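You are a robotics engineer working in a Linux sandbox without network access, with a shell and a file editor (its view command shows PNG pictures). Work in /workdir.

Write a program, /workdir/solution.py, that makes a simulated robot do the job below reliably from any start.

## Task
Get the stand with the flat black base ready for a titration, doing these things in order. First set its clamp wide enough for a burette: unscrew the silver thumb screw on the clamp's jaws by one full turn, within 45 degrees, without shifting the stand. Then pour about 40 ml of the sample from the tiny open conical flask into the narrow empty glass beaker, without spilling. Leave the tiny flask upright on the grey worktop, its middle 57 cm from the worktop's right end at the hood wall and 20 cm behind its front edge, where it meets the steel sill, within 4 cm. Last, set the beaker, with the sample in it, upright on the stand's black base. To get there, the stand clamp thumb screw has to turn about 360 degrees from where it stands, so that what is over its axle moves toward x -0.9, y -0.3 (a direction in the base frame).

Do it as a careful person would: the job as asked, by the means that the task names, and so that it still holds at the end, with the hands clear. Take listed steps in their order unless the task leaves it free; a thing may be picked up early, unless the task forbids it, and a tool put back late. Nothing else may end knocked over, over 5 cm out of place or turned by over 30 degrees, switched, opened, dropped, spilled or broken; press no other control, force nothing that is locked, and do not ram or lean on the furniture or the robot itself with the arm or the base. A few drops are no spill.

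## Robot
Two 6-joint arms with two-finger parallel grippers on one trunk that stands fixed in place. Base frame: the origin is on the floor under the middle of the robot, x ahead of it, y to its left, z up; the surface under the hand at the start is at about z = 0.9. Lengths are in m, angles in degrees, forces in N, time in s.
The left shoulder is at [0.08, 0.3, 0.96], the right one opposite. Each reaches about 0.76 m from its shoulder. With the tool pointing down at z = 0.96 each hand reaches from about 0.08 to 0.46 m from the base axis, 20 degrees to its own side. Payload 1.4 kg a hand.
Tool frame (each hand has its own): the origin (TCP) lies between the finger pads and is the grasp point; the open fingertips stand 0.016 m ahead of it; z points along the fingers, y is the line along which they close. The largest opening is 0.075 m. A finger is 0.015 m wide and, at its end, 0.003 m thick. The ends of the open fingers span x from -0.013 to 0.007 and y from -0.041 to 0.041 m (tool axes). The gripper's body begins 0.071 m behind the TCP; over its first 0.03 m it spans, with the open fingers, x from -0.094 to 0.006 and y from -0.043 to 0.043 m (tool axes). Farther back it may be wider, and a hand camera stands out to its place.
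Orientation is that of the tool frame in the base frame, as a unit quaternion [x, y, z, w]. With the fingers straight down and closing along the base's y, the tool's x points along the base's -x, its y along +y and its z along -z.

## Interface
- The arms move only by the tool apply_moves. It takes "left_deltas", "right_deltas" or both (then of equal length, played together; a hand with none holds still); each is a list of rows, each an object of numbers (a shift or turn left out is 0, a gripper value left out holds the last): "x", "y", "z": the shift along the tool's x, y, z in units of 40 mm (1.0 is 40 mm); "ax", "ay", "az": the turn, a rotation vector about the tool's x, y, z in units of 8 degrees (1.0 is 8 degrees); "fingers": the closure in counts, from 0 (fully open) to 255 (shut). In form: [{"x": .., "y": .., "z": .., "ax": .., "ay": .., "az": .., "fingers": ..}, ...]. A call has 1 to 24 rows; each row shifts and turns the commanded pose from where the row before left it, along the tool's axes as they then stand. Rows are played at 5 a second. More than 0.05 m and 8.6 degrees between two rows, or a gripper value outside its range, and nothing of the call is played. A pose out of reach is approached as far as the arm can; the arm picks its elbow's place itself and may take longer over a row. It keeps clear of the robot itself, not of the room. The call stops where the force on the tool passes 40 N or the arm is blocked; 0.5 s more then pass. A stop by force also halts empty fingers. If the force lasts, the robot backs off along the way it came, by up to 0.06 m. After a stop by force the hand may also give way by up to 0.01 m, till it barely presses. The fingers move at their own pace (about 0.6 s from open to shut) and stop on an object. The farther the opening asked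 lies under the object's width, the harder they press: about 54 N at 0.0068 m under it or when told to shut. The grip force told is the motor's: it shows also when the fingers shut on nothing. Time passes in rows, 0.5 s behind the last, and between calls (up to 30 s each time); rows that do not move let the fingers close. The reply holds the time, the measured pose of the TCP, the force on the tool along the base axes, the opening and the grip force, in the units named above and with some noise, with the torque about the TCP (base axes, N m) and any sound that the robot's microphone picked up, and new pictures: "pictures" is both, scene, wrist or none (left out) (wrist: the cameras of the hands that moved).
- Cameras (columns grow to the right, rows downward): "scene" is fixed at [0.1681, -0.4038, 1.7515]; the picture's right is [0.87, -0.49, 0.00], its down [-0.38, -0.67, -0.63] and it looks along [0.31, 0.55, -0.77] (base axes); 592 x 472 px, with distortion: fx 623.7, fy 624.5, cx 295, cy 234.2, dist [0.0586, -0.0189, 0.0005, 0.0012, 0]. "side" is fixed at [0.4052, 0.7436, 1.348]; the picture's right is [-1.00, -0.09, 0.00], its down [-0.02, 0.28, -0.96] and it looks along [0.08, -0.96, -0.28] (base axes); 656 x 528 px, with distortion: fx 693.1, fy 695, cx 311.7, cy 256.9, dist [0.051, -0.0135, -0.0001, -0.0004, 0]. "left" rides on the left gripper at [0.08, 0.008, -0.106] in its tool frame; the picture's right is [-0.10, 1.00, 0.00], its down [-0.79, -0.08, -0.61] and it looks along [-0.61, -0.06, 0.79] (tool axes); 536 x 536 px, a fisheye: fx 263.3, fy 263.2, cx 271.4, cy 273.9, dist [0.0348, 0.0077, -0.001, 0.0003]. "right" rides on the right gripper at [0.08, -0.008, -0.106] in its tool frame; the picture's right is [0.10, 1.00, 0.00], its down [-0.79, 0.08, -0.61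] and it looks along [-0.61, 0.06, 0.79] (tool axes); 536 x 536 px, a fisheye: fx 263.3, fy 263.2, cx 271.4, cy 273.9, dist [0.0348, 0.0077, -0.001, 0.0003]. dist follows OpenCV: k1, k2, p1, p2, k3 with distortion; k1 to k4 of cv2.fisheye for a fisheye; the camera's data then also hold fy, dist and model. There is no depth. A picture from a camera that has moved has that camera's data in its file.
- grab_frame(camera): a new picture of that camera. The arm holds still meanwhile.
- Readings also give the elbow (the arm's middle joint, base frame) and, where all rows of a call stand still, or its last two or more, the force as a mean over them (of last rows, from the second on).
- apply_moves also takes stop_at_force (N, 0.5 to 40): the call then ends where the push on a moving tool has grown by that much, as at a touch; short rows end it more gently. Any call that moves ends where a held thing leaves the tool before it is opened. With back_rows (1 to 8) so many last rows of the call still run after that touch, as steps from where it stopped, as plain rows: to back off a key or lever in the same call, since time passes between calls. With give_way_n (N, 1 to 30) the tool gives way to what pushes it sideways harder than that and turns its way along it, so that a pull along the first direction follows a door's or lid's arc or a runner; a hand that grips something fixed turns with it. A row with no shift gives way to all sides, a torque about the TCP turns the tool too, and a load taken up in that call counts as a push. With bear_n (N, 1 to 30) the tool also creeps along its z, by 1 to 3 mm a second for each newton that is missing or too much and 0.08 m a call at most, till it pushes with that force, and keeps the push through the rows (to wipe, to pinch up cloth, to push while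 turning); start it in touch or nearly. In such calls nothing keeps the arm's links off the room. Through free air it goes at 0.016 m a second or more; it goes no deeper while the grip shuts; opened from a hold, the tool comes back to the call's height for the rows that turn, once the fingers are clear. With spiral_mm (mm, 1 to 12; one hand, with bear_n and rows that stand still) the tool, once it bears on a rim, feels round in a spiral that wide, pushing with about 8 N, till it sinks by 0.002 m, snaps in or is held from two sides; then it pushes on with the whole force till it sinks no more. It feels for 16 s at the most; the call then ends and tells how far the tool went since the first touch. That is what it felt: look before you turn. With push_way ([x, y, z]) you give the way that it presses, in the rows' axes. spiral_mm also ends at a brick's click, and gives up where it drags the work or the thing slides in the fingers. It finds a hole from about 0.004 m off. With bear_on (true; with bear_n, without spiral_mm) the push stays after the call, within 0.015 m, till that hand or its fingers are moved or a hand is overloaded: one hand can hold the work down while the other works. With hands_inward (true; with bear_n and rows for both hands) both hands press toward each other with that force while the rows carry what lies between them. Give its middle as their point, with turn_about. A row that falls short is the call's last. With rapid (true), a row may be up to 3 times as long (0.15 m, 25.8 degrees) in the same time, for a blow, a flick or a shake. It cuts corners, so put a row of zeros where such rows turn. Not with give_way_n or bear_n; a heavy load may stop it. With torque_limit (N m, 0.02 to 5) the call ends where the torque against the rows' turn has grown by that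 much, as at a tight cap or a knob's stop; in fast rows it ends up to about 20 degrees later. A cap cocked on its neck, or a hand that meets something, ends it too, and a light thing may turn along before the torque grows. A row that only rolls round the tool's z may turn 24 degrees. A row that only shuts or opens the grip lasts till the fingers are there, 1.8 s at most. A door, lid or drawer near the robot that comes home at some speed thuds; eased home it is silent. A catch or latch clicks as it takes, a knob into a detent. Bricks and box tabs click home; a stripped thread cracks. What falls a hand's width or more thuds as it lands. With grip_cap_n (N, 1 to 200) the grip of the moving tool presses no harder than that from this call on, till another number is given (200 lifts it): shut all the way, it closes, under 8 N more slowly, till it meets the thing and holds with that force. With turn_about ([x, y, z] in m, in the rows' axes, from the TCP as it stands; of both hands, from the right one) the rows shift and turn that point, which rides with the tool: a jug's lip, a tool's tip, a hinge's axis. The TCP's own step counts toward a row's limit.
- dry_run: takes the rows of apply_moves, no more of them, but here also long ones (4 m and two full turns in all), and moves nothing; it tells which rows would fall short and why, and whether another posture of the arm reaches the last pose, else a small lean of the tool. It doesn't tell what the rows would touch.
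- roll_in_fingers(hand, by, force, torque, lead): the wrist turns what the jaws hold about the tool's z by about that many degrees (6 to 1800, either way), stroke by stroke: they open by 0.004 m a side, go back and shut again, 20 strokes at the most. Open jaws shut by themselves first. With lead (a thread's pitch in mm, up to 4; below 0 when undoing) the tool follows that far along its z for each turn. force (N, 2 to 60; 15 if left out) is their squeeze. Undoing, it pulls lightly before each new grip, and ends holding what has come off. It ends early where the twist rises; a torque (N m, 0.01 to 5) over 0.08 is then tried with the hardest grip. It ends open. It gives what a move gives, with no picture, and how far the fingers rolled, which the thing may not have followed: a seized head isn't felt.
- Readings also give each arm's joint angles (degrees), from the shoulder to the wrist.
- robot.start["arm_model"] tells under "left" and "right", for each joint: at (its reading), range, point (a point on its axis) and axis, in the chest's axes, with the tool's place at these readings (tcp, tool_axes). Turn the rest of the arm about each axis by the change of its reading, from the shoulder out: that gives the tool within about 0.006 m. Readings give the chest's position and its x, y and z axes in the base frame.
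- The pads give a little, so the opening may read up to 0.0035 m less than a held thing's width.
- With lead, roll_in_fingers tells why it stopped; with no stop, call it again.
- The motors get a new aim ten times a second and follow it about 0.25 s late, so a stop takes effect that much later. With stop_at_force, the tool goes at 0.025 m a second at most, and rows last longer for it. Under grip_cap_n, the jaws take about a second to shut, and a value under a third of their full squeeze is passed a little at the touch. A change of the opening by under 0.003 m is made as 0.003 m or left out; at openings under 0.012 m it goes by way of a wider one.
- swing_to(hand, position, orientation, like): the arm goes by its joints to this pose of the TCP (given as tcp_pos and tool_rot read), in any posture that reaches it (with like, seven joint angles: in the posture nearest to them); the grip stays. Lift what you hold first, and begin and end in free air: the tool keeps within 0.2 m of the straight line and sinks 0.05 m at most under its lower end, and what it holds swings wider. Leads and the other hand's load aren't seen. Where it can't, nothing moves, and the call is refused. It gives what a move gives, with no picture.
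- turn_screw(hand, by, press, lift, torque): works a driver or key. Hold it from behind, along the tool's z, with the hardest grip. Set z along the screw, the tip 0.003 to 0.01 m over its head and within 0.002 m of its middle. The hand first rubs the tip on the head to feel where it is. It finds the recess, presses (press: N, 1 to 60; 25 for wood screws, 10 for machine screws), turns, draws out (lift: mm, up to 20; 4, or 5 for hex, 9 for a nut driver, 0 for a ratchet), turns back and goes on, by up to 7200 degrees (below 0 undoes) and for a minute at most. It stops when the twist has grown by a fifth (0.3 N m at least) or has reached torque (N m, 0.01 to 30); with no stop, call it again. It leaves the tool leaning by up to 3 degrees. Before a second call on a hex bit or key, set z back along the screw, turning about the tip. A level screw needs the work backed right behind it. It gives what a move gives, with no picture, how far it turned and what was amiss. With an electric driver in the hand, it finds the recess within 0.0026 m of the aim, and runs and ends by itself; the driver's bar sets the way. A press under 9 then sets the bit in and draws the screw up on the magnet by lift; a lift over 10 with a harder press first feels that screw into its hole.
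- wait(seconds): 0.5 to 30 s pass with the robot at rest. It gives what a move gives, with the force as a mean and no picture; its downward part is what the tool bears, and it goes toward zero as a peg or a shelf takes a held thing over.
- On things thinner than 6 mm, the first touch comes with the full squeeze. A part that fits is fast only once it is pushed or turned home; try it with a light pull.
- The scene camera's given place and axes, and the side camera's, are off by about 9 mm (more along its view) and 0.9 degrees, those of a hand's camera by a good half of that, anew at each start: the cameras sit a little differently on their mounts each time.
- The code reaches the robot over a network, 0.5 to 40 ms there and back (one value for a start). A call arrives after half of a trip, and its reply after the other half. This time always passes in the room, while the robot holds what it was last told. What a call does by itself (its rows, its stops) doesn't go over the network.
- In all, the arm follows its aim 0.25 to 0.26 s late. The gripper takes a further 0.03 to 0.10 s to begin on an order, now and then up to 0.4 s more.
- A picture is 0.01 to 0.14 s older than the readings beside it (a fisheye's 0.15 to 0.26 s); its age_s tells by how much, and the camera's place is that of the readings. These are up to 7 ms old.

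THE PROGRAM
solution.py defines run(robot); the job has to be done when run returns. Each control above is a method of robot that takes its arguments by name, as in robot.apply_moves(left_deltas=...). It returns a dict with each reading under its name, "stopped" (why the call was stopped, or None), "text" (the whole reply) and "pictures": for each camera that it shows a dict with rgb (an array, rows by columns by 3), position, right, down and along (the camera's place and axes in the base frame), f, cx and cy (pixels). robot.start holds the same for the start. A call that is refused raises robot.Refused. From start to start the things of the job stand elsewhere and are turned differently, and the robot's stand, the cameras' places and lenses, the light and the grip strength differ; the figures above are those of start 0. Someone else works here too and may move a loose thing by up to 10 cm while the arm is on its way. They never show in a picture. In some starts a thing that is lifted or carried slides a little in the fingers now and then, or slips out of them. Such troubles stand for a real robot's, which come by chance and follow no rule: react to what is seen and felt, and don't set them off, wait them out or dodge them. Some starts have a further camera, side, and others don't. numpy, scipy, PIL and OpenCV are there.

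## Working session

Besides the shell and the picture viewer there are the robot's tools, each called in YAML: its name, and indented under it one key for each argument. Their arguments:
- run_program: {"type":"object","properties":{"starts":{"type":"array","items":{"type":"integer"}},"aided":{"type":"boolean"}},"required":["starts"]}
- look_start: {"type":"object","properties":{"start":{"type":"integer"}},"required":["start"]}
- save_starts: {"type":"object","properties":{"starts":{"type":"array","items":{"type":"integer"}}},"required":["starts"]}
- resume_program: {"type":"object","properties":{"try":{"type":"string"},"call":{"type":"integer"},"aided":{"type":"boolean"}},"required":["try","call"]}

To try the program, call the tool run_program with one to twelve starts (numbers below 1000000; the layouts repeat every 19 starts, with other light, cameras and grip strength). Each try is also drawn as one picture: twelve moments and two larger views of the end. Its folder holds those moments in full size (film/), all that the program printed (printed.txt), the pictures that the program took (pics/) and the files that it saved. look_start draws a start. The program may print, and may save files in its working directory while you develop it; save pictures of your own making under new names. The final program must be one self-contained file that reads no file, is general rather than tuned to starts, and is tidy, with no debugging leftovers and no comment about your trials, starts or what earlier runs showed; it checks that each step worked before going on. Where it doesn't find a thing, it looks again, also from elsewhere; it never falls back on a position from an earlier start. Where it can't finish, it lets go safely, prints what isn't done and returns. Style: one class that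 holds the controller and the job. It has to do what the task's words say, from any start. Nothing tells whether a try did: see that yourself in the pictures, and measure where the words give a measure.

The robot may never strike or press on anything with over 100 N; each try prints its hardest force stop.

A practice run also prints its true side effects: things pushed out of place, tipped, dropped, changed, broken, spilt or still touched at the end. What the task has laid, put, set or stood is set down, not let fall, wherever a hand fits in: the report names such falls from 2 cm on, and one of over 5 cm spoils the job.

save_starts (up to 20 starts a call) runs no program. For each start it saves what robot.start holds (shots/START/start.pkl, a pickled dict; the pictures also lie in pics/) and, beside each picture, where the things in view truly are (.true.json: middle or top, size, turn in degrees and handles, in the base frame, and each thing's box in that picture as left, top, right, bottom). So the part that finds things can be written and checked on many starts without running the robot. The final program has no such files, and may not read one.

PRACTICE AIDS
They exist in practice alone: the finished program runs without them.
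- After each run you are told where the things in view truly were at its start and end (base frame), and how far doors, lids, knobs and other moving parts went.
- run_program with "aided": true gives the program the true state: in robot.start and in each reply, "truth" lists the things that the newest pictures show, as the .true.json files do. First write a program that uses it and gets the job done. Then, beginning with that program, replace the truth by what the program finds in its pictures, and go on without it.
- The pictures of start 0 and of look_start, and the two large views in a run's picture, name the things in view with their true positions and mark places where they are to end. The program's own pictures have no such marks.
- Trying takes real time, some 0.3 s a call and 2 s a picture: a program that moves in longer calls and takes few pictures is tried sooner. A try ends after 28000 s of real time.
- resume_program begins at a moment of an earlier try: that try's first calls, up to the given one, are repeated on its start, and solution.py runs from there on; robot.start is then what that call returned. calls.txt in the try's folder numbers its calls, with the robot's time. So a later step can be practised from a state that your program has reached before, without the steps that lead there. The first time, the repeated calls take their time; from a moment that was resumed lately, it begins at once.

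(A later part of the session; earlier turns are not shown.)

```bash
cd /workdir; md5sum solution.py dev/final.py; wc -l dev/final.py; sed -n 1,420p dev/final.py
```

```text
2dcb788405a9350f376143f4c1c4da85  solution.py
2dcb788405a9350f376143f4c1c4da85  dev/final.py
1252 dev/final.py
"""Gets the retort stand ready for a titration: opens its clamp, pours the sample and sets out the glassware.

The joint readings are some degrees off, so the hand cameras first calibrate both arms from overlapping pictures.
Everything else is found by fitting outlines of known size to those cameras' pictures. The right hand turns the
thumb screw, and the left hand handles the glassware. Lengths are in m and angles in degrees, unless noted.
"""
import copy
from types import SimpleNamespace as Record

import cv2
import numpy as np
from scipy import ndimage, optimize, spatial
from scipy.spatial.transform import Rotation

X, Y, Z = np.eye(3)


# ---- Geometry

def unit(v):
    v = np.asarray(v, float)
    return v / np.maximum(np.linalg.norm(v, axis=-1, keepdims=True), 1e-12)


def rot(vector):
    """The rotation matrix of a rotation vector (rad)."""
    return cv2.Rodrigues(np.asarray(vector, float))[0]


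def rotvec(matrix):
    return Rotation.from_matrix(matrix).as_rotvec()


def turn(axis, degrees):
    return rot(np.asarray(axis, float) * np.radians(degrees))


def aim(yaw, pitch, roll=0.0):
    """Tool axes for fingers that point along yaw and dip by pitch; unrolled, the camera hangs below."""
    return turn(Z, yaw) @ turn(Y, pitch + 90) @ turn(Z, roll)


def grid(*axes):
    return np.stack(np.meshgrid(*axes, indexing="ij"), -1).reshape(-1, len(axes))


def span(reach, step):
    count = round(reach / step)
    return np.arange(-count, count + 1) * step


def box(low, high, step):
    """Points, at most step apart, that fill a box."""
    return grid(*[np.linspace(a, b, 1 + int(np.ceil((b - a) / step))) for a, b in zip(low, high)])


def circle(radius, angles):
    """Points and directions on a level circle round the origin, at these angles (rad)."""
    outward = np.column_stack([np.cos(angles), np.sin(angles), 0 * angles])
    return radius * outward, np.cross(Z, outward)


def along_line(corners, step):
    """Points and directions, about step apart, on the straight pieces between the corners."""
    points, ways = [], []
    for a, b in zip(corners[:-1], corners[1:]):
        count = max(1, round(np.linalg.norm(b - a) / step))
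        points.append(a + np.outer((np.arange(count) + 0.5) / count, b - a))
        ways.append(np.tile(unit(b - a), (count, 1)))
    return np.vstack(points), np.vstack(ways)


def eased(seconds):
    """Shares of a way, one to a row, that start and end gently."""
    count = max(1, int(np.ceil(5 * seconds)))
    return (1 - np.cos(np.pi * np.arange(1, count + 1) / count)) / 2


def between(first, last, shares):
    """Poses on the straight way from one pose to another."""
    (p0, R0), (p1, R1) = first, last
    return [(p0 + share * (p1 - p0), R0 @ rot(share * rotvec(R0.T @ R1))) for share in shares]


# ---- Pictures of the hands' fisheye cameras

def make_view(picture):
    axes = np.column_stack([picture["right"], picture["down"], picture["along"]])
    rgb = np.asarray(picture["rgb"])
    return Record(rgb=rgb, grey=rgb.astype(np.float32).mean(2),
                  p=np.array(picture["position"], float), R=Rotation.from_matrix(axes).as_matrix(),
                  f=np.array([picture["f"], picture["fy"]]), c=np.array([picture["cx"], picture["cy"]]),
                  lens=[*picture["dist"][3::-1], 1])


def placed(view, p, R):
    """The same picture, taken to be from another pose."""
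    other = copy.copy(view)
    other.p, other.R = p, R
    return other


def project(view, points):
    local = (np.asarray(points, float) - view.p) @ view.R
    radius = np.hypot(local[..., 0], local[..., 1]) + 1e-12
    angle = np.arctan2(radius, local[..., 2])
    return local[..., :2] * (angle * np.polyval(view.lens, angle ** 2) / radius)[..., None] * view.f + view.c


def bearings(view, pixels):
    """Unit rays through the pixels, in the camera's axes."""
    flat = (np.asarray(pixels, float) - view.c) / view.f
    angle = radius = np.linalg.norm(flat, axis=-1, keepdims=True)
    for _ in range(10):
        angle = radius / np.polyval(view.lens, angle ** 2)
    return np.concatenate([unit(flat) * np.sin(angle), np.cos(angle)], -1)


def sample(image, pixels, outside=np.nan):
    return ndimage.map_coordinates(image, [pixels[..., 1], pixels[..., 0]], order=1, cval=outside)


def trace(view, points, ways):
    """Pixels of an outline and its normals there, which point to the right of the way it runs."""
    pixels = project(view, points)
    ahead = unit(project(view, points + 1e-4 * ways) - pixels)
    return pixels, np.stack([-ahead[..., 1], ahead[..., 0]], -1)


def step_across(image, pixels, normals, half=1.0):
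    """How much brighter the image is on the normals' side; zero where it is unknown."""
    return np.nan_to_num(sample(image, pixels + half * normals) - sample(image, pixels - half * normals))


def snap_to_edges(image, pixels, normals, reach):
    """The strongest step within reach along each normal: its pixel and its height."""
    offsets = span(reach, 0.25)
    steps = step_across(image, pixels[:, None] + offsets[:, None] * normals[:, None], normals[:, None])
    steps = ndimage.gaussian_filter1d(steps, 2.0, axis=1, mode="nearest")
    best = steps.argmax(1)
    inner = (best > 0) & (best < len(offsets) - 1)
    return pixels + offsets[best, None] * normals, np.maximum(steps.max(1), 0) * inner


def edge_likeness(view, pixels, normals):
    """Between 0 and 1: how clearly the picture has an edge at each pixel, square to its normal."""
    across = step_across(view.grey, pixels, normals)
    along = step_across(view.grey, pixels, normals[..., ::-1] * [1, -1])
    return across ** 2 / (across ** 2 + 3 * along ** 2 + 15 ** 2)


def edge_maps(view, blur):
    """How clearly the picture has an edge near each pixel, for each of twelve directions of its normal."""
    down, right = (np.nan_to_num(ndimage.gaussian_filter(view.grey, 0.9, order=order)) for order in ((1, 0), (0, 1)))
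    maps = []
    for angle in np.arange(12) * np.pi / 12:
        across, along = right * np.cos(angle) + down * np.sin(angle), down * np.cos(angle) - right * np.sin(angle)
        maps.append(cv2.GaussianBlur(across ** 2 / (across ** 2 + 6 * along ** 2 + 1.5 ** 2), (0, 0), blur))
    return np.pad(np.array(maps) - np.mean(maps, 0), ((0, 0), (1, 1), (1, 1)))


def top_view(views, xs, ys, height):
    """The colours of a level plane, as the median over the views."""
    points, layers = grid(xs, ys, [height]).reshape(len(xs), len(ys), 3), []
    for view in views:
        pixels = project(view, points)
        colours = np.stack([sample(np.float32(band), pixels) for band in np.moveaxis(view.rgb, 2, 0)], -1)
        layers.append(np.where(np.isnan(sample(view.grey, pixels))[..., None], np.nan, colours))
    return np.ma.median(np.ma.masked_invalid(layers), 0).filled(np.nan)


def describe(view):
    """Adds the rays and the looks of the picture's features to the view."""
    even = cv2.createCLAHE(2, (4, 4)).apply(view.rgb.mean(2).astype(np.uint8))
    finder = cv2.SIFT_create(3000, contrastThreshold=0.015, enable_precise_upscale=True)
    spots, looks = finder.detectAndCompute(even, None)
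    view.rays = bearings(view, [spot.pt for spot in spots])
    view.looks = np.sqrt(looks / np.maximum(looks.sum(1, keepdims=True), 1))


def match_features(a, b, gate):
    """Pairs of features that look alike and lie within gate (rad) of each other's epipolar plane."""
    rays_a, rays_b = a.rays @ a.R.T, b.rays @ b.R.T
    planes = unit(np.cross(b.p - a.p, rays_a)).astype(np.float32)
    likeness = (a.looks @ b.looks.T) * (np.abs(planes @ rays_b.T.astype(np.float32)) < gate)
    i, j = np.arange(len(rays_a)), likeness.argmax(1)
    best, mutual = likeness[i, j], likeness.argmax(0)[j] == i
    likeness[i, j] = 0
    good = mutual & (best > 0.88) & (1 - best < 0.6 * (1 - likeness.max(1)))
    if a.hand == b.hand:  # what keeps its place in the picture is part of the hand
        good &= np.linalg.norm(a.rays - b.rays[j], axis=1) > 0.01
    return np.column_stack([i, j])[good]


# ---- The robot

HANDS = ("left", "right")
JOINTS = [0, 1, 3, 4, 5, 6]  # the readings that belong to moving joints
LIMIT_MARGINS = np.radians(np.column_stack([[0.3, 0.3, 16, 0.3, 0.3, 0.3], [-0.3] * 6]))
JOINT_LAG = np.radians([0.12, 0.6, 0.55, 0.6, 0.22, 0.25])  # from friction
JOINT_GIVE = np.radians([0.5, 0.5, 1.3, 2.2, 6.0, 8.0])  # per N m of a load
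LINK_MASSES = [1.2, 0.9, 0.45, 0.4, 0.8]  # kg
# An arm's errors: six joint offsets (rad), six joint compliances (rad per N m), turn and shift of its camera.
ERROR_MEAN = np.r_[np.zeros(6), np.radians([0, 0.04, 0.05, 0.55, 0.55, 0.55]), np.zeros(6)]
ERROR_SPREAD = np.r_[np.radians([1.5] * 6 + [0.01, 0.02, 0.04, 0.15, 0.25, 0.3] + [0.4] * 3), [0.008] * 3]

# The hand in its tool frame; a finger is given as it stands when shut.
OPEN = 0.075
FINGER_OUTLINE = np.array([[7, 21.5, -49.2], [7, 6.4, -12.9], [5.3, 2.5, 16], [5.3, 0, 16],
                           [-7.7, 0, 16], [-37.2, 0.6, -22]]) / 1000
FINGER_PARTS = (np.array([[6, 0, 16], [6, 3, 16], [-7, 0, 16], [7, 0, -13], [7, 7, -13], [-31, 0, -13]]) / 1000,
                np.array([[7, 0, -13], [7, 7, -13], [-31, 0, -13], [7, 23, -50], [7, 0, -70], [7, 23, -70],
                          [-90, 0, -65]]) / 1000)
GRIPPER_BODY = grid([-0.09, 0.008], [-0.045, 0.045], [-0.056, -0.16])
HAND_BULK = np.vstack([box([-0.094, -0.043, -0.101], [0.006, 0.043, -0.071], 0.035),  # body
                       box([-0.08, -0.03, -0.22], [0.015, 0.03, -0.13], 0.05),  # wrist
                       box([0.068, -0.008, -0.128], [0.1, 0.024, -0.1], 0.04)])  # left camera

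# Where the left hand looks from at first, and mirrored the right one: x, y, z, yaw, pitch, roll.
SURVEY = np.array([[0.33, 0.27, 1.12, 0, 55, 0], [0.38, 0.20, 1.20, -15, 25, 35],
                   [0.40, 0.12, 1.16, -30, 35, 70], [0.36, 0.06, 1.12, -45, 45, 0],
                   [0.42, 0.10, 1.10, -25, 60, -20], [0.40, 0.05, 1.20, -15, 35, -60],
                   [0.36, 0.12, 1.24, -35, 10, -20], [0.30, 0.20, 1.18, -35, 45, 0]])

# ---- The things; the stand's parts are given from the middle of its base's top

WORKTOP = 0.9
MAP_CELL = 0.003
BASE_HEIGHT = 0.018
BASE_TOP = np.array([0.0915, 0.0577, 0.0])  # half length, half width, depth under the top
BASE_FOOT = np.array([0.0974, 0.064, 0.013])
STAND_PARTS = np.vstack([box([-0.02, -0.04, 0.179], [0.04, -0.005, 0.203], 0.01),  # jaws
                         box([0.04, -0.03, 0.17], [0.09, 0.025, 0.21], 0.01),  # boss
                         box([0.057, -0.003, 0], [0.071, 0.011, 0.45], 0.014)])  # rod
WING_ON_STAND = np.array([0.0325, -0.029, 0.193])  # the thumb screw's flat head
WING = np.array([0.0088, 0.0048, 0.0012])  # half length, half width along the axle, half thickness

# A glass: its outside as (radius, height); rings as (radius, height, degrees to either side that show); the edges
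# that tell how high it hangs in the fingers, with the lead that a lower fit needs to count as a slide; and its
# grip: the fingers' dip, the height at which they hold, that point in the tool, and the way to it (back, up).
FLASK = Record(name="flask", height=0.105, weight=1.1,
               profile=np.array([[27, 1], [30.7, 5], [32, 11], [31, 17], [11, 84], [11, 99]]) / 1000,
               rings=((0.0118, 0.1025, 180), (0.03, 0.007, 60)),
               hanging=Record(profile=np.array([[31, 17], [21, 50]]) / 1000, lead=0.06,
                              rings=((0.013, 0.105, 80), (0.03, 0.007, 65), (0.0295, 0.004, 70))),
               pitch=25.0, grip_height=0.089, in_tool=np.array([-0.004, 0, 0.006]), way_in=(0.025, 0.045),
               opening=0.06, width=0.025, force=30.0)
BEAKER = Record(name="beaker", height=0.081, weight=1.0,
                profile=np.array([[28.7, 4], [28.7, 76]]) / 1000,
                rings=((0.0318, 0.0815, 180), (0.0283, 0.003, 80)),
                hanging=Record(profile=np.array([[28.7, 4], [28.7, 20]]) / 1000, lead=-0.02,
                               rings=((0.0318, 0.0815, 180), (0.027, 0.001, 70), (0.0285, 0.003, 70))),
                pitch=30.0, grip_height=0.049, in_tool=np.array([-0.004, 0, 0.004]), way_in=(0.065, 0.012),
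                opening=OPEN, width=0.06, force=20.0)
FLASK_LIP = 0.0135  # radius
BEAKER_BORE = 0.0275  # radius
BEAKER_SCALE = np.array([[0.0044, 0.0524], [0, 120]])  # heights and the ml that its marks give

# ---- The job

STEPS = UNSCREW, POUR, PLACE_FLASK, PLACE_BEAKER = (
    "unscrewing the clamp", "pouring the sample", "placing the flask", "placing the beaker")

FULL_TURN = 360.0
SCREW_TOP_MOVES = unit([-0.92, -0.31, 0])
MOST_STROKES = 16
SLANT = 40.0  # between the fingers and the screw's axle
WING_IN_TOOL = np.array([-0.004, 0.0, 0.0105])
WING_OPENING = 0.03
WING_FORCE = 12.0  # N

DOSE = 40.0  # ml
# The way of the flask's lip: the tilt, its distance before the beaker's middle and its height.
LIP_WAY = np.array([[0, 0.072, 0.132], [25, 0.04, 0.13], [50, 0.01, 0.118], [75, 0.01, 0.105]])
DRY_TILT, FIRST_TILT, LAST_TILT = 50.0, 62.0, 108.0
CARRY_HEIGHT = 0.024
FLASK_FROM_CORNER = np.array([0.2, 0.57, 0.0])
BEAKER_ON_BASE = np.array([-0.024, -0.016, 0.0])


class Trouble(Exception):
    """A step that did not work."""


class Mishap(Trouble):
    """A glass slipped or was moved, so the step begins anew."""


class TitrationSetup:
    """The controller of both arms and the job. A pose is a place p with axes R, in the base frame."""

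    def __init__(self, robot):
        self.robot = robot
        self.reading = dict(robot.start)
        self.arms = {hand: self.model_arm(hand) for hand in HANDS}
        self.views, self.pairs, self.calibrated = [], [], False
        self.base = None  # the middle of the top of the stand's base, and its yaw (rad)
        self.corner = self.surroundings = None
        self.axle = self.wing = self.stroke = None
        self.feet = {}  # where each glass stands, by its name
        self.least_likeness = 0.15  # for a glass to count as seen at its place
        self.reached_for = self.held = None
        self.hold, self.slid = None, False  # the held glass's foot in the tool frame
        self.poured, self.tilt = 0.0, 0.0
        self.done = set()

    # ---- Arm model

    def model_arm(self, hand):
        model, chest = self.reading["arm_model"][hand], np.array(self.reading["chest position"])
        return Record(home=np.radians(model["at"])[JOINTS], limits=np.radians(model["range"])[JOINTS] + LIMIT_MARGINS,
                      axes=unit(np.array(model["axis"])[JOINTS]), points=np.array(model["point"])[JOINTS] + chest,
                      tcp=np.array(model["tcp"]) + chest,
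                      R=Rotation.from_matrix(np.transpose(model["tool_axes"])).as_matrix(),
                      command=self.read_pose(hand), errors=ERROR_MEAN.copy(), allowance=np.zeros(3), load=0.0,
                      mount=None, prior=None, prior_weight=None)

    def read_pose(self, hand):
        return (np.array(self.reading[hand + "_tcp_pos"]),
                Rotation.from_quat(self.reading[hand + "_tool_rot"]).as_matrix())

    def read_joints(self, hand):
        return np.radians(self.reading[hand + "_joint angles"])[JOINTS]

    def chain(self, hand, q):
        """The tool's place and axes at these joint angles (rad), and a point on each joint's axis with that axis."""
        arm, R, shift, points, axes = self.arms[hand], np.eye(3), np.zeros(3), [], []
        for axis, point, angle in zip(arm.axes, arm.points, q - arm.home):
            points.append(R @ point + shift)
            axes.append(R @ axis)
            R = R @ rot(axis * angle)
            shift = points[-1] - R @ point
        return R @ arm.tcp + shift, R @ arm.R, np.array(points), np.array(axes)

    def joint_step(self, hand, q, p, R, lever, damping):
        """A damped step of the joints toward the pose, and the miss before it; lever weighs turns against shifts."""
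        place, axes_now, points, axes = self.chain(hand, q)
        miss = np.r_[p - place, lever * rotvec(R @ axes_now.T)]
        slope = np.vstack([np.cross(axes, place - points).T, lever * axes.T])
        return np.linalg.solve(slope.T @ slope + damping * np.eye(6), slope.T @ miss), np.linalg.norm(miss)

    def solve_joints(self, hand, p, R, q, shift=0.0):
        limits = self.arms[hand].limits.T + shift + np.radians([[-2], [2]])
        for _ in range(60):
            step, miss = self.joint_step(hand, q, p, R, 0.2, 1e-4)
            if miss < 2e-5:
                return q
            q = np.clip(q + step * min(1, 0.4 / np.abs(step).max()), *limits)
        raise Trouble(f"the {hand} hand does not reach {np.round(p, 3)}")

    def exact_joints(self, hand):
        """Joint angles refined by the finer reading of the tool's pose."""
        q = self.read_joints(hand)
        return q + self.joint_step(hand, q, *self.read_pose(hand), 0.1, 0.03)[0]

    def gravity_torques(self, hand, q):
        p, R, points, axes = self.chain(hand, q)
        centres = np.vstack([(points[1:4] + points[2:5]) / 2, points[4], p + R @ [-0.044, 0, -0.11]])
        weights = np.outer(LINK_MASSES, -9.81 * Z)
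        return np.array([axes[j] @ np.cross(centres - points[j], weights)[max(j - 1, 0):].sum(0) for j in range(6)])

    def bend(self, hand, q):
        """By how much the links stand off the angles that the motors read."""
        errors = self.arms[hand].errors
        return errors[:6] + errors[6:12] * self.gravity_torques(hand, q)

    def droop(self, hand, q):
        """By how much the motors trail their command under what the hand carries."""
        p, _, points, axes = self.chain(hand, q)
        return self.arms[hand].load * JOINT_GIVE * np.cross(axes, p - points)[:, 2]

    def modelled_pose(self, hand, q):
        return self.chain(hand, q + self.bend(hand, q))[:2]

    def pose(self, hand):
        """Where the tool truly is: the readings, corrected by the calibration."""
        return self.modelled_pose(hand, self.exact_joints(hand))

    def motor_angles(self, hand, p, R, near):
        """The joint readings at which the tool truly has this pose."""
        bend = self.bend(hand, near)
        q = self.solve_joints(hand, p, R, near + bend, shift=bend)
        return q - self.bend(hand, q - bend)

    def reaches(self, hand, poses, spare=-3.0):
        """Whether the arm gets through the poses with so many degrees to spare in each joint."""
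        q, (low, high) = self.read_joints(hand), self.arms[hand].limits.T
        for pose in poses:
            try:
                q = self.motor_angles(hand, *pose, q)
            except Trouble:
                return False
            if np.degrees(np.minimum(q - low, high - q)).min() < spare:
                return False
        return True

    # ---- Motion

    def call(self, control, **arguments):
        reply = getattr(self.robot, control)(**arguments)
        self.reading.update(reply)
        return reply

    def play(self, hand, poses, **options):
        """Commands the poses, given as the motors read them, in rows. Tells whether all were played."""
        arm, steps = self.arms[hand], []
        p0, R0 = arm.command
        for p, R in poses:
            shift, twist = p - p0, rotvec(R0.T @ R)
            count = 1 + int(max(np.linalg.norm(shift) / 0.048, np.degrees(np.linalg.norm(twist)) / 8.4))
            for _ in range(count):
                row = np.r_[R0.T @ shift / 0.04, np.degrees(twist) / 8] / count
                p0, R0 = p0 + shift / count, R0 @ rot(twist / count)
                steps.append((dict(zip(("x", "y", "z", "ax", "ay", "az"), map(float, row))), (p0, R0)))
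        for first in range(0, len(steps), 24):
            rows, reached = zip(*steps[first:first + 24])
            reply = self.call("apply_moves", **{hand + "_deltas": list(rows)}, **options)
            if reply["stopped"] or "out of reach" in reply["text"]:
                arm.command = self.read_pose(hand)
                return False
```

```bash
cd /workdir; sed -n 420,860p dev/final.py
```

```text
                return False
            arm.command = reached[-1]
        return True

    def follow(self, hand, poses, **options):
        """Takes the tool through true poses. Each joint's command leads it by as much as friction holds it back."""
        arm, q, commands = self.arms[hand], self.exact_joints(hand), []
        lead = self.solve_joints(hand, *arm.command, q) - q - self.droop(hand, q)
        for p, R in poses:
            wanted = self.motor_angles(hand, p, R, q)
            q, lead = wanted, np.clip(lead + 4 * (wanted - q), -JOINT_LAG, JOINT_LAG)
            commands.append(self.chain(hand, np.clip(q + lead + self.droop(hand, q), *arm.limits.T))[:2])
        return self.play(hand, commands + commands[-1:], **options)

    def move(self, hand, p, R=None, speed=0.12, spin=24.0):
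        """Takes the tool straight to a true pose, starting and ending gently."""
        p0, R0 = self.pose(hand)
        R = R0 if R is None else R
        shares = eased(max(np.linalg.norm(p - p0) / speed, np.degrees(np.linalg.norm(rotvec(R0.T @ R))) / spin))
        if not self.follow(hand, between((p0, R0), (p, R), shares)):
            raise Trouble(f"the {hand} arm was stopped on its way")

    def approach(self, hand, before, p, R, within):
        """Comes to a pose from a place before it. Friction makes small corrections jerky, so a miss means a new run."""
        arm = self.arms[hand]
        for _ in range(3):
            self.move(hand, before + arm.allowance, R)
            self.move(hand, p + arm.allowance, R, speed=0.035)
            miss = p - self.pose(hand)[0]
            arm.allowance = np.clip(arm.allowance + 0.6 * miss, -0.005, 0.005)
            if np.linalg.norm(miss) < within:
                break

    def park(self, hand):
        self.move(hand, np.array([0.25, 0.3 if hand == "left" else -0.3, 1.12]), aim(0, 55))

    def set_opening(self, hand, width, **options):
        row = {"fingers": float(np.clip(255 * (1 - width / OPEN), 0, 255))}
        if self.call("apply_moves", **{hand + "_deltas": [row]}, **options)["stopped"]:
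            self.arms[hand].command = self.read_pose(hand)
        return self.reading[hand + "_grip_width"]

    def grip(self, hand, force):
        """Shuts the fingers with this force and tells how wide they stay."""
        width = self.set_opening(hand, 0.0, grip_cap_n=force)
        for _ in range(6):
            before, width = width, self.call("wait", seconds=0.5)[hand + "_grip_width"]
            if before - width < 0.0005 and self.reading[hand + "_grip_force"] > force / 2:
                break
        return width

    # ---- Cameras and calibration

    def camera_pose(self, hand, p, R):
        arm = self.arms[hand]
        return p + R @ (arm.mount[0] + arm.errors[15:]), R @ rot(arm.errors[12:15]) @ arm.mount[1]

    def look(self, hand):
        """A picture of the hand's camera, at its true place once the arms are calibrated."""
        self.call("wait", seconds=0.5)
        view = make_view(self.call("grab_frame", camera=hand)["pictures"][hand])
        p, R = self.read_pose(hand)
        view.hand, view.q, view.opening = hand, self.exact_joints(hand), self.reading[hand + "_grip_width"]
        view.mount = R.T @ (view.p - p), R.T @ view.R
        if self.calibrated:
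            view.p, view.R = self.camera_pose(hand, *self.pose(hand))
            self.blank_hand(view)
        return view

    def view_from(self, hand, poses):
        """Pictures from those of the poses that the hand reaches."""
        views = []
        for pose in poses:
            if self.reaches(hand, between(self.pose(hand), pose, np.linspace(0.2, 1, 5))):
                self.move(hand, *pose)
                views.append(self.look(hand))
        return views

    @staticmethod
    def finger_parts(opening):
        return [(part + opening / 2 * Y) * [1, side, 1] for part in FINGER_PARTS for side in (1, -1)]

    def blank_hand(self, view):
        """Marks as unknown what the hand itself hides and what lies outside the lens's circle."""
        own = placed(view, *self.camera_pose(view.hand, np.zeros(3), np.eye(3)))
        rows, columns = np.indices(view.grey.shape)
        hidden = (np.hypot(columns - view.c[0], rows - view.c[1]) > 1.13 * view.f[0]).astype(np.uint8)
        for corners in [GRIPPER_BODY] + self.finger_parts(view.opening):
            edges = np.linspace(corners[:, None], corners, 6).reshape(-1, 3)
            cv2.fillConvexPoly(hidden, cv2.convexHull(np.int32(np.round(project(own, edges)))), 1)
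        view.grey = np.where(cv2.dilate(hidden, np.ones((3, 3))), np.float32("nan"), view.grey)

    def fit_fingers(self, hand, views):
        """Finds the camera's true mount from the fingers' outline; keeps it and its weight for the adjustment."""
        arm, spread = self.arms[hand], ERROR_SPREAD[12:]
        arm.mount = (np.mean([view.mount[0] for view in views], 0),
                     Rotation.from_matrix([view.mount[1] for view in views]).mean().as_matrix())
        image, corners = np.mean([view.grey for view in views], 0), FINGER_OUTLINE + OPEN / 2 * Y
        sides = along_line(corners, 0.0015), along_line(corners[::-1] * [1, -1, 1], 0.0015)
        points, ways = (np.vstack(part) for part in zip(*sides))

        def seen(guess):
            return placed(views[0], arm.mount[0] + guess[3:], rot(guess[:3]) @ arm.mount[1])

        def misses(guess, edges, normals, weights):
            return np.r_[((project(seen(guess), points) - edges) * normals).sum(1) * weights, guess / spread]

        shifts = grid(*[span(0.024, 0.002)] * 3)
        outlines = trace(seen(np.zeros(6)), points - shifts[:, None], ways)
        error = np.r_[0, 0, 0, shifts[step_across(ndimage.gaussian_filter(image, 2), *outlines, 2).mean(1).argmax()]]
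        for reach in (6, 3, 2):
            pixels, normals = trace(seen(error), points, ways)
            edges, heights = snap_to_edges(image, pixels, normals, reach)
            fit = optimize.least_squares(misses, error, loss="soft_l1", x_scale=spread,
                                         args=(edges, normals, np.minimum(heights / 25, 1) / 0.6))
            error = fit.x
        arm.errors[12:] = error
        arm.prior = np.r_[ERROR_MEAN[:12], error]
        arm.prior_weight = np.diag(ERROR_SPREAD ** -2.0)
        arm.prior_weight[12:, 12:] = fit.jac.T @ fit.jac

    def adjust(self, tolerance):
        """One Gauss-Newton step on the cameras' poses and both arms' errors. Tells how many matches agree.

        Matched rays should meet, each camera should lie where its arm puts it, and the errors should be likely."""
        views, size, agreeing = self.views, 6 * len(self.views) + 36, 0
        normal, pull = np.zeros((size, size)), np.zeros(size)
        for a, b, matches in self.pairs:
            first, second = views[a].rays[matches[:, 0]] @ views[a].R.T, views[b].rays[matches[:, 1]] @ views[b].R.T
            base, planes = views[b].p - views[a].p, np.cross(first, second)
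            scale = np.sqrt((np.cross(base, first) ** 2 + np.cross(base, second) ** 2).sum(1) + 0.05 * base @ base)
            misses, by_shift = planes @ base / scale, planes - np.outer(planes @ unit(base), unit(base))
            slope = np.hstack([np.cross(first, np.cross(second, base)), -by_shift,
                               np.cross(second, np.cross(base, first)), by_shift]) / scale[:, None]
            weights, block = 1 / (1 + (misses / tolerance) ** 2) ** 2, np.r_[6 * a:6 * a + 6, 6 * b:6 * b + 6]
            normal[np.ix_(block, block)] += slope.T @ (slope * weights[:, None]) / tolerance ** 2
            pull[block] += slope.T @ (misses * weights) / tolerance ** 2
            agreeing += weights.sum()
        columns = {hand: slice(size - 36 + 18 * k, size - 18 + 18 * k) for k, hand in enumerate(HANDS)}
        trust = np.repeat([1 / np.radians(0.15), 1 / 0.001], 3)
        for k, view in enumerate(views):
            p, R, points, axes = self.chain(view.hand, view.q + self.bend(view.hand, view.q))
            eye, eye_axes = self.camera_pose(view.hand, p, R)
            by_joint = np.vstack([axes.T, np.cross(axes, eye - points).T])
            slope = np.zeros((6, size))
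            slope[:, 6 * k:6 * k + 6] = np.eye(6)
            slope[:, columns[view.hand]] = -np.hstack([by_joint, by_joint * self.gravity_torques(view.hand, view.q),
                                                       np.kron(np.eye(2), R)])
            slope *= trust[:, None]
            normal += slope.T @ slope
            pull += slope.T @ (trust * np.r_[rotvec(view.R @ eye_axes.T), view.p - eye])
        for hand, arm in self.arms.items():
            normal[columns[hand], columns[hand]] += arm.prior_weight
            pull[columns[hand]] += arm.prior_weight @ (arm.errors - arm.prior)
        step = -np.linalg.solve(normal, pull)
        for view, change in zip(views, step.reshape(-1, 6)):
            view.p, view.R = view.p + change[3:], rot(change[:3]) @ view.R
        for hand, arm in self.arms.items():
            arm.errors = arm.errors + step[columns[hand]]
        return agreeing

    def tie_in(self, first, gate, tolerances):
        """Matches the views from the first on with those before and adjusts all. Tells how many matches agree."""
        views = self.views
        self.pairs = [pair for pair in self.pairs if pair[1] < first] + [
            (a, b, match_features(views[a], views[b], gate)) for b in range(first, len(views))
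            for a in range(b) if np.linalg.norm(views[a].p - views[b].p) > 0.02]
        return [self.adjust(tolerance) for tolerance in tolerances][-1]

    def calibrate(self, views):
        """Works out the errors of both arms and their cameras; further views make them finer near their poses."""
        first = len(self.views)
        self.views += views
        for view in views:
            describe(view)
        if not self.calibrated:
            for hand in HANDS:
                self.fit_fingers(hand, [view for view in views if view.hand == hand])
            for view in views:
                view.p, view.R = self.camera_pose(view.hand, *self.modelled_pose(view.hand, view.q))
            self.tie_in(first, 0.16, np.geomspace(0.08, 0.004, 25))
        if self.tie_in(first, 0.025, np.geomspace(0.015, 0.003, 14)) < 500:
            raise Trouble("the hand cameras see too little to calibrate the arms")
        self.calibrated = True
        for view in views:
            self.blank_hand(view)

    # ---- The stand and the worktop

    def on_stand(self, points):
        """Points given from the middle of the base's top, in the base frame of the robot."""
        return self.base[:3] + points @ rot(-self.base[3] * Z)

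    def from_stand(self, points):
        return (points - self.base[:3]) @ rot(self.base[3] * Z)

    def on_ground(self, places):
        """The places, at the height of what lies under them: the stand's base or the worktop."""
        over_base = (np.abs(self.from_stand(places)) < BASE_TOP)[..., :2].all(-1, keepdims=True)
        return places * [1, 1, 0] + (self.base[2] - BASE_HEIGHT * ~over_base) * Z

    @staticmethod
    def base_outline(place, eye):
        """The outline of the stand's base from the eye; place is the middle of its top and its yaw."""
        axes, points, ways = rot(place[3] * Z), [], []
        for outward, way, reach in ((X, Y, 0.036), (Y, -X, 0.07), (-X, -Y, 0.036), (-Y, X, 0.07)):
            top, foot = (place[:3] + axes @ (outward * size - size * Z) for size in (BASE_TOP, BASE_FOOT))
            side_shows = (eye - top) @ np.cross(axes @ way, top - foot) > 0
            points.append((foot if side_shows else top) + np.outer(np.linspace(-reach, reach, 16), axes @ way))
            ways.append(np.tile(axes @ way, (16, 1)))
        return np.vstack(points), np.vstack(ways)

    def fit_base(self, views, start):
        """Refines the base's place by its edges. Also tells which share of those in view was found."""
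        place, slack = start, np.array([0.02, 0.02, 0.01, 0.1])

        def misses(guess, found):
            return np.concatenate([(guess - start) / slack] + [
                ((project(view, guess[:3] + local @ rot(-guess[3] * Z)) - edges) * normals).sum(1) * weights
                for view, local, edges, normals, weights in found])

        for reach in (8, 5, 3, 2):
            found, shown = [], 0
            for view in views:
                points, ways = self.base_outline(place, view.p)
                pixels, normals = trace(view, points, ways)
                edges, heights = snap_to_edges(view.grey, pixels, normals, reach)
                local = (points - place[:3]) @ rot(place[3] * Z)
                found.append((view, local, edges, normals, np.minimum(heights / 20, 1)))
                shown += np.isfinite(sample(view.grey, pixels)).sum()
            place = optimize.least_squares(misses, place, loss="cauchy", x_scale=slack, args=(found,)).x
        return place, sum(weights.sum() for *_, weights in found) / max(shown, 30)

    def find_base(self, views):
        """Looks for a black plate of the base's size on the worktop. Gives its place, or None."""
        xs, ys, offsets = np.arange(0.25, 0.9, 0.004), np.arange(-0.6, 0.5, 0.004), span(0.14, 0.004)
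        shade = np.log(np.nan_to_num(top_view(views, xs, ys, WORKTOP + 0.01).max(2), nan=80) + 10).astype(np.float32)
        cells, best = grid(offsets, offsets, [0]), (-np.inf, None)
        for yaw in np.radians(span(45, 3)):
            beyond = (np.abs(cells @ rot(yaw * Z)) - BASE_FOOT)[:, :2].max(1).reshape(len(offsets), -1)
            inside, around = beyond < -0.004, (beyond > 0.004) & (beyond < 0.02)
            contrast = cv2.filter2D(shade, -1, around / around.sum() - inside / inside.sum())
            i, j = np.unravel_index(contrast.argmax(), contrast.shape)
            best = max(best, (contrast[i, j], [xs[i], ys[j], WORKTOP + BASE_HEIGHT, yaw]))
        place, share = self.fit_base(views, np.array(best[1]))
        return place if best[0] > 0.4 and share > 0.4 else None

    def stand_shows(self, views, least_share):
        """Whether the views show the stand's base at its known place."""
        place, share = self.fit_base(views, self.base)
        return share > least_share and np.linalg.norm(place[:2] - self.base[:2]) < 0.025

    def map_worktop(self, views):
        """Tells bare worktop by its hue, as it is round the stand's base, and notes what stands on it.

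        Gives the corner where its front edge meets its right end, or None."""
        xs, ys = self.base[0] + np.arange(-0.3, 0.3, MAP_CELL), self.base[1] + np.arange(-0.8, 0.5, MAP_CELL)
        level, layers = self.base[2] - BASE_HEIGHT, []
        cells = grid(xs, ys, [level]).reshape(len(xs), len(ys), 3)
        from_base = (np.abs(self.from_stand(cells)) - BASE_FOOT)[..., :2].max(2)
        for hand in HANDS:
            colours = np.log([top_view([view], xs, ys, level) + 10 for view in views if view.hand == hand])
            hues = colours[..., 2] - colours[..., 0]
            layers += list(hues - np.nanmedian(hues[:, (from_base > 0.015) & (from_base < 0.05)]))
        odd = np.abs(ndimage.median_filter(np.ma.median(np.ma.masked_invalid(layers), 0).filled(1.0), 3))
        bare = ndimage.binary_opening(odd < 0.035, np.ones((3, 3)))
        rows = np.flatnonzero(bare[:, np.abs(ys - self.base[1]) < 0.25].mean(1) > 0.4)
        if len(rows) == 0:
            return None
        front = rows[0]
        right = np.argmax(bare[front:].sum(0) * MAP_CELL > 0.03)
        if right < 15 or (odd[front:, right - 15] < 1).mean() < 0.3:  # what lies beyond that end was not in view
            return None
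        taken = ndimage.binary_opening(odd > 0.06, np.ones((3, 3))) & (from_base > 0.025) & (cells[..., 0] > xs[front])
        taken = ndimage.binary_closing(taken, np.ones((5, 5)))
        depths = ndimage.distance_transform_edt(taken, (MAP_CELL / 3, MAP_CELL))
        heights = np.where(taken, 0.08 + 4 * depths, 0.01 * (from_base < 0))[::2, ::2]  # wide things count as tall
        things = [cells[::2, ::2][heights >= height] + height * Z for height in np.arange(0.005, 0.4, 0.015)]
        self.surroundings = spatial.KDTree(np.vstack(things + [self.on_stand(STAND_PARTS)]))
        return cells[front, right]

    def survey(self):
        """Calibrates the arms and finds the stand and the worktop's corner, from other places if it must."""
        for hand in HANDS:
            p = self.pose(hand)[0]
            self.move(hand, np.array([min(p[0], 0.33), p[1], 1.08]), aim(0, 65))
        for shift in ([0, 0, 0], [-0.03, 0.03, 0.04], [-0.05, -0.03, 0.02]):
            views = []
            for hand, side in zip(HANDS, (1, -1)):
                poses = [((row[:3] + shift) * [1, side, 1], aim(*row[3:] * [side, 1, side])) for row in SURVEY]
                views += self.view_from(hand, poses)
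                self.park(hand)
            self.calibrate(views)
            self.base = self.find_base(views)
            self.corner = None if self.base is None else self.map_worktop(views)
            if self.corner is not None:
                return
        raise Trouble("the stand or the worktop's edges were not found")

    # ---- Seeing the thumb screw

    def wing_outline(self, angle, eye):
        """The outline of the screw's wing from the eye, about its middle; at angle zero it stands upright."""
        axes, points, ways = turn(self.axle, angle) @ np.column_stack([Z, self.axle, np.cross(Z, self.axle)]), [], []
        for along, count in enumerate((10, 5, 1)):
            i, j = (along + 1) % 3, (along + 2) % 3
            for signs in grid([1, -1], [1, -1]):
                faces = axes[:, [i, j]] * signs
                if ((eye - self.wing) @ faces).prod() < 0:
                    offsets = 0.9 * WING[along] * ((2 * np.arange(count) + 1) / count - 1)
                    points.append(faces @ WING[[i, j]] + np.outer(offsets, axes[:, along]))
                    ways.append(np.tile(axes[:, along], (count, 1)))
        return np.vstack(points), np.vstack(ways)

    def wing_scores(self, view, angles, reach):
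        """How well the wing fits the picture, by angle and by its shift in half pixels (columns, rows).

        A fit close by counts too, at a small cost, since the camera's pose is a little uncertain."""
        offsets, near = span(reach, 0.5), span(2.5, 0.5)
        shifts, scores = grid(offsets, offsets)[:, None], []
        for angle in angles:
            points, ways = self.wing_outline(angle, view.p)
            pixels, normals = trace(view, self.wing + points, ways)
            scores.append(edge_likeness(view, pixels + shifts, normals).mean(1).reshape(len(offsets), -1))
        return ndimage.grey_dilation(np.array(scores), structure=-0.012 * np.add.outer(near ** 2, near ** 2)[None])

    def locate_wing(self, views, reach):
        """Searches round the expected place for the wing. Gives its middle, its angle and how well it fits."""
        angles, shifts = np.arange(0, 180, 5), grid(*[span(reach, 0.0005)] * 3)
        total = np.zeros((len(angles), 1)) - 0.03 * (shifts ** 2).sum(1) / reach ** 2
        for view in views:
            moved = project(view, self.wing + shifts) - project(view, self.wing)
            pixels = np.ceil(np.abs(moved).max())
            columns, rows = np.int32(np.round(2 * (moved + pixels))).T
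            total += self.wing_scores(view, angles, pixels)[:, columns, rows] / len(views)
        angle, shift = np.unravel_index(total.argmax(), total.shape)
        return self.wing + shifts[shift], angles[angle], total.max()

    def view_screw(self, back):
        first, _, last = self.stroke.angles
        return self.view_from("right", [self.stroke_pose(angle, back) for angle in np.linspace(last, first, 3)])

    def survey_screw(self):
        """Looks at the screw from afar and from near, and tells the wing's angle. Seeks the stand anew if it must."""
        for again, reach in enumerate((0.008, 0.012, 0.012)):
            if again:
                self.leave_screw()
                self.survey()
                self.plan_screw()
            self.stand_by_screw()
            self.set_opening("right", OPEN)
            views = self.view_from("right", [self.screw_pose(rise, 0.0, 0.075, 80) for rise in (54, 76, 98)])
            if not self.stand_shows(views, 0.55):
                continue
            views += self.view_screw(0.04)
            self.calibrate(views)
            self.set_opening("right", WING_OPENING)
            middle, angle, score = self.locate_wing(views, reach)
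            if score > 0.42:
                self.wing = middle
                return angle
        raise Trouble("the thumb screw was not found")

    # ---- Turning the thumb screw

    def screw_pose(self, rise, roll, back, slant=SLANT):
        """The tool's pose with the wing between its pads, or drawn back from there, rise degrees round the axle."""
        radial = turn(self.axle, rise) @ Z
        y = np.cross(self.axle, radial)
        z = -turn(y, slant) @ self.axle
        R = np.column_stack([np.cross(y, z), y, z]) @ turn(Z, roll)
        return self.wing - R @ WING_IN_TOOL + back * (radial + 0.12 * self.axle), R

    def pad_pose(self, angle, rise, back, further=0.0):
        """The pose at this rise that is rolled so that the pads stand at this angle round the axle.

        further turns that pose on about the axle with no change of the roll."""
        roll = np.degrees(np.arctan(np.tan(np.radians(rise - angle)) / np.cos(np.radians(SLANT))))
        return self.screw_pose(rise + further, roll, back)

    def stroke_pose(self, angle, back=0.0, further=0.0):
        rise = np.interp(angle, self.stroke.angles, self.stroke.rises)
        return self.pad_pose(angle, rise, back - self.stroke.deeper, further)

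    def plan_screw(self):
        """Expects the screw by the stand's place, and plans a stroke as long as the arm reaches round it.

        The stroke is the pads' angles and the hand's rises from its start to its end."""
        self.axle = rot(self.base[3] * Z) @ np.cross(Z, SCREW_TOP_MOVES)
        self.wing = self.on_stand(WING_ON_STAND)

        def reached(angles, rises):
            return [(angle, rise) for angle, rise in grid(angles, rises)
                    if self.reaches("right", [self.pad_pose(angle, rise, back) for back in (-0.012, 0.04)], spare=2.0)]

        starts, ends = reached([30], range(54, 70)), reached(range(100, 123, 2), range(89, 102, 2))
        if not starts or not ends:
            raise Trouble("the right hand does not reach round the thumb screw")
        last, top = max(ends)
        self.stroke = Record(angles=(41, top - 9, last), rises=(starts[0][1], top - 7, top), deeper=0.0)

    def stand_by_screw(self):
        self.move("right", *self.screw_pose(60, 0.0, 0.14, 80))

    def leave_screw(self):
        self.set_opening("right", WING_OPENING)
        self.stand_by_screw()
        self.park("right")

    def make_stroke(self, angle, wanted):
        """Pinches the wing and turns it one stroke, by what is wanted at the most. Tells how far it should have gone.

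        A pinch swings the wing flat to the pads, so where that would turn it back, it is taken by its ends."""
        angles, rises = self.stroke.angles, self.stroke.rises
        ahead = (angle - angles[0]) % 180
        start = angles[0] + (ahead if ahead < 65 else max(ahead - 86, -15) if ahead < 112 else 0)
        swing = (start - angle + 90) % 180 - 90
        self.approach("right", self.stroke_pose(start, 0.025)[0], *self.stroke_pose(start), within=0.003)
        widths = [self.grip("right", WING_FORCE)]
        by_ends, gone = widths[0] > 0.012, 0.0

        def pose_after(sweep, back=0.0):
            return self.stroke_pose(start, back, sweep) if by_ends else self.stroke_pose(start + sweep, back)

        if widths[0] > 0.001:
            room = rises[-1] - np.interp(start, angles, rises) if by_ends else angles[-1] - start
            whole = np.clip(wanted - (8 if by_ends else swing), 1, room)
            sweeps = whole * eased(1.5 + whole / 20)
            self.follow("right", [pose_after(sweep) for sweep in sweeps], torque_limit=0.6)
            axes = self.pose("right")[1]
            gone = max(sweeps, key=lambda sweep: np.trace(pose_after(sweep)[1].T @ axes))
            widths.append(self.call("wait", seconds=1.0)["right_grip_width"])
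        self.set_opening("right", WING_OPENING)
        self.move("right", *pose_after(gone, 0.025), speed=0.035)
        if min(widths) <= 0.001:  # the fingertips missed the wing or lost it
            self.stroke.deeper = min(self.stroke.deeper + 0.002, 0.004)
        return gone + swing * any(0.001 < width < 0.012 for width in widths)

    def turn_wing(self):
        """Turns the screw stroke by stroke, and counts its turn by the wing's angle in the pictures."""
        first = angle = self.survey_screw()
```

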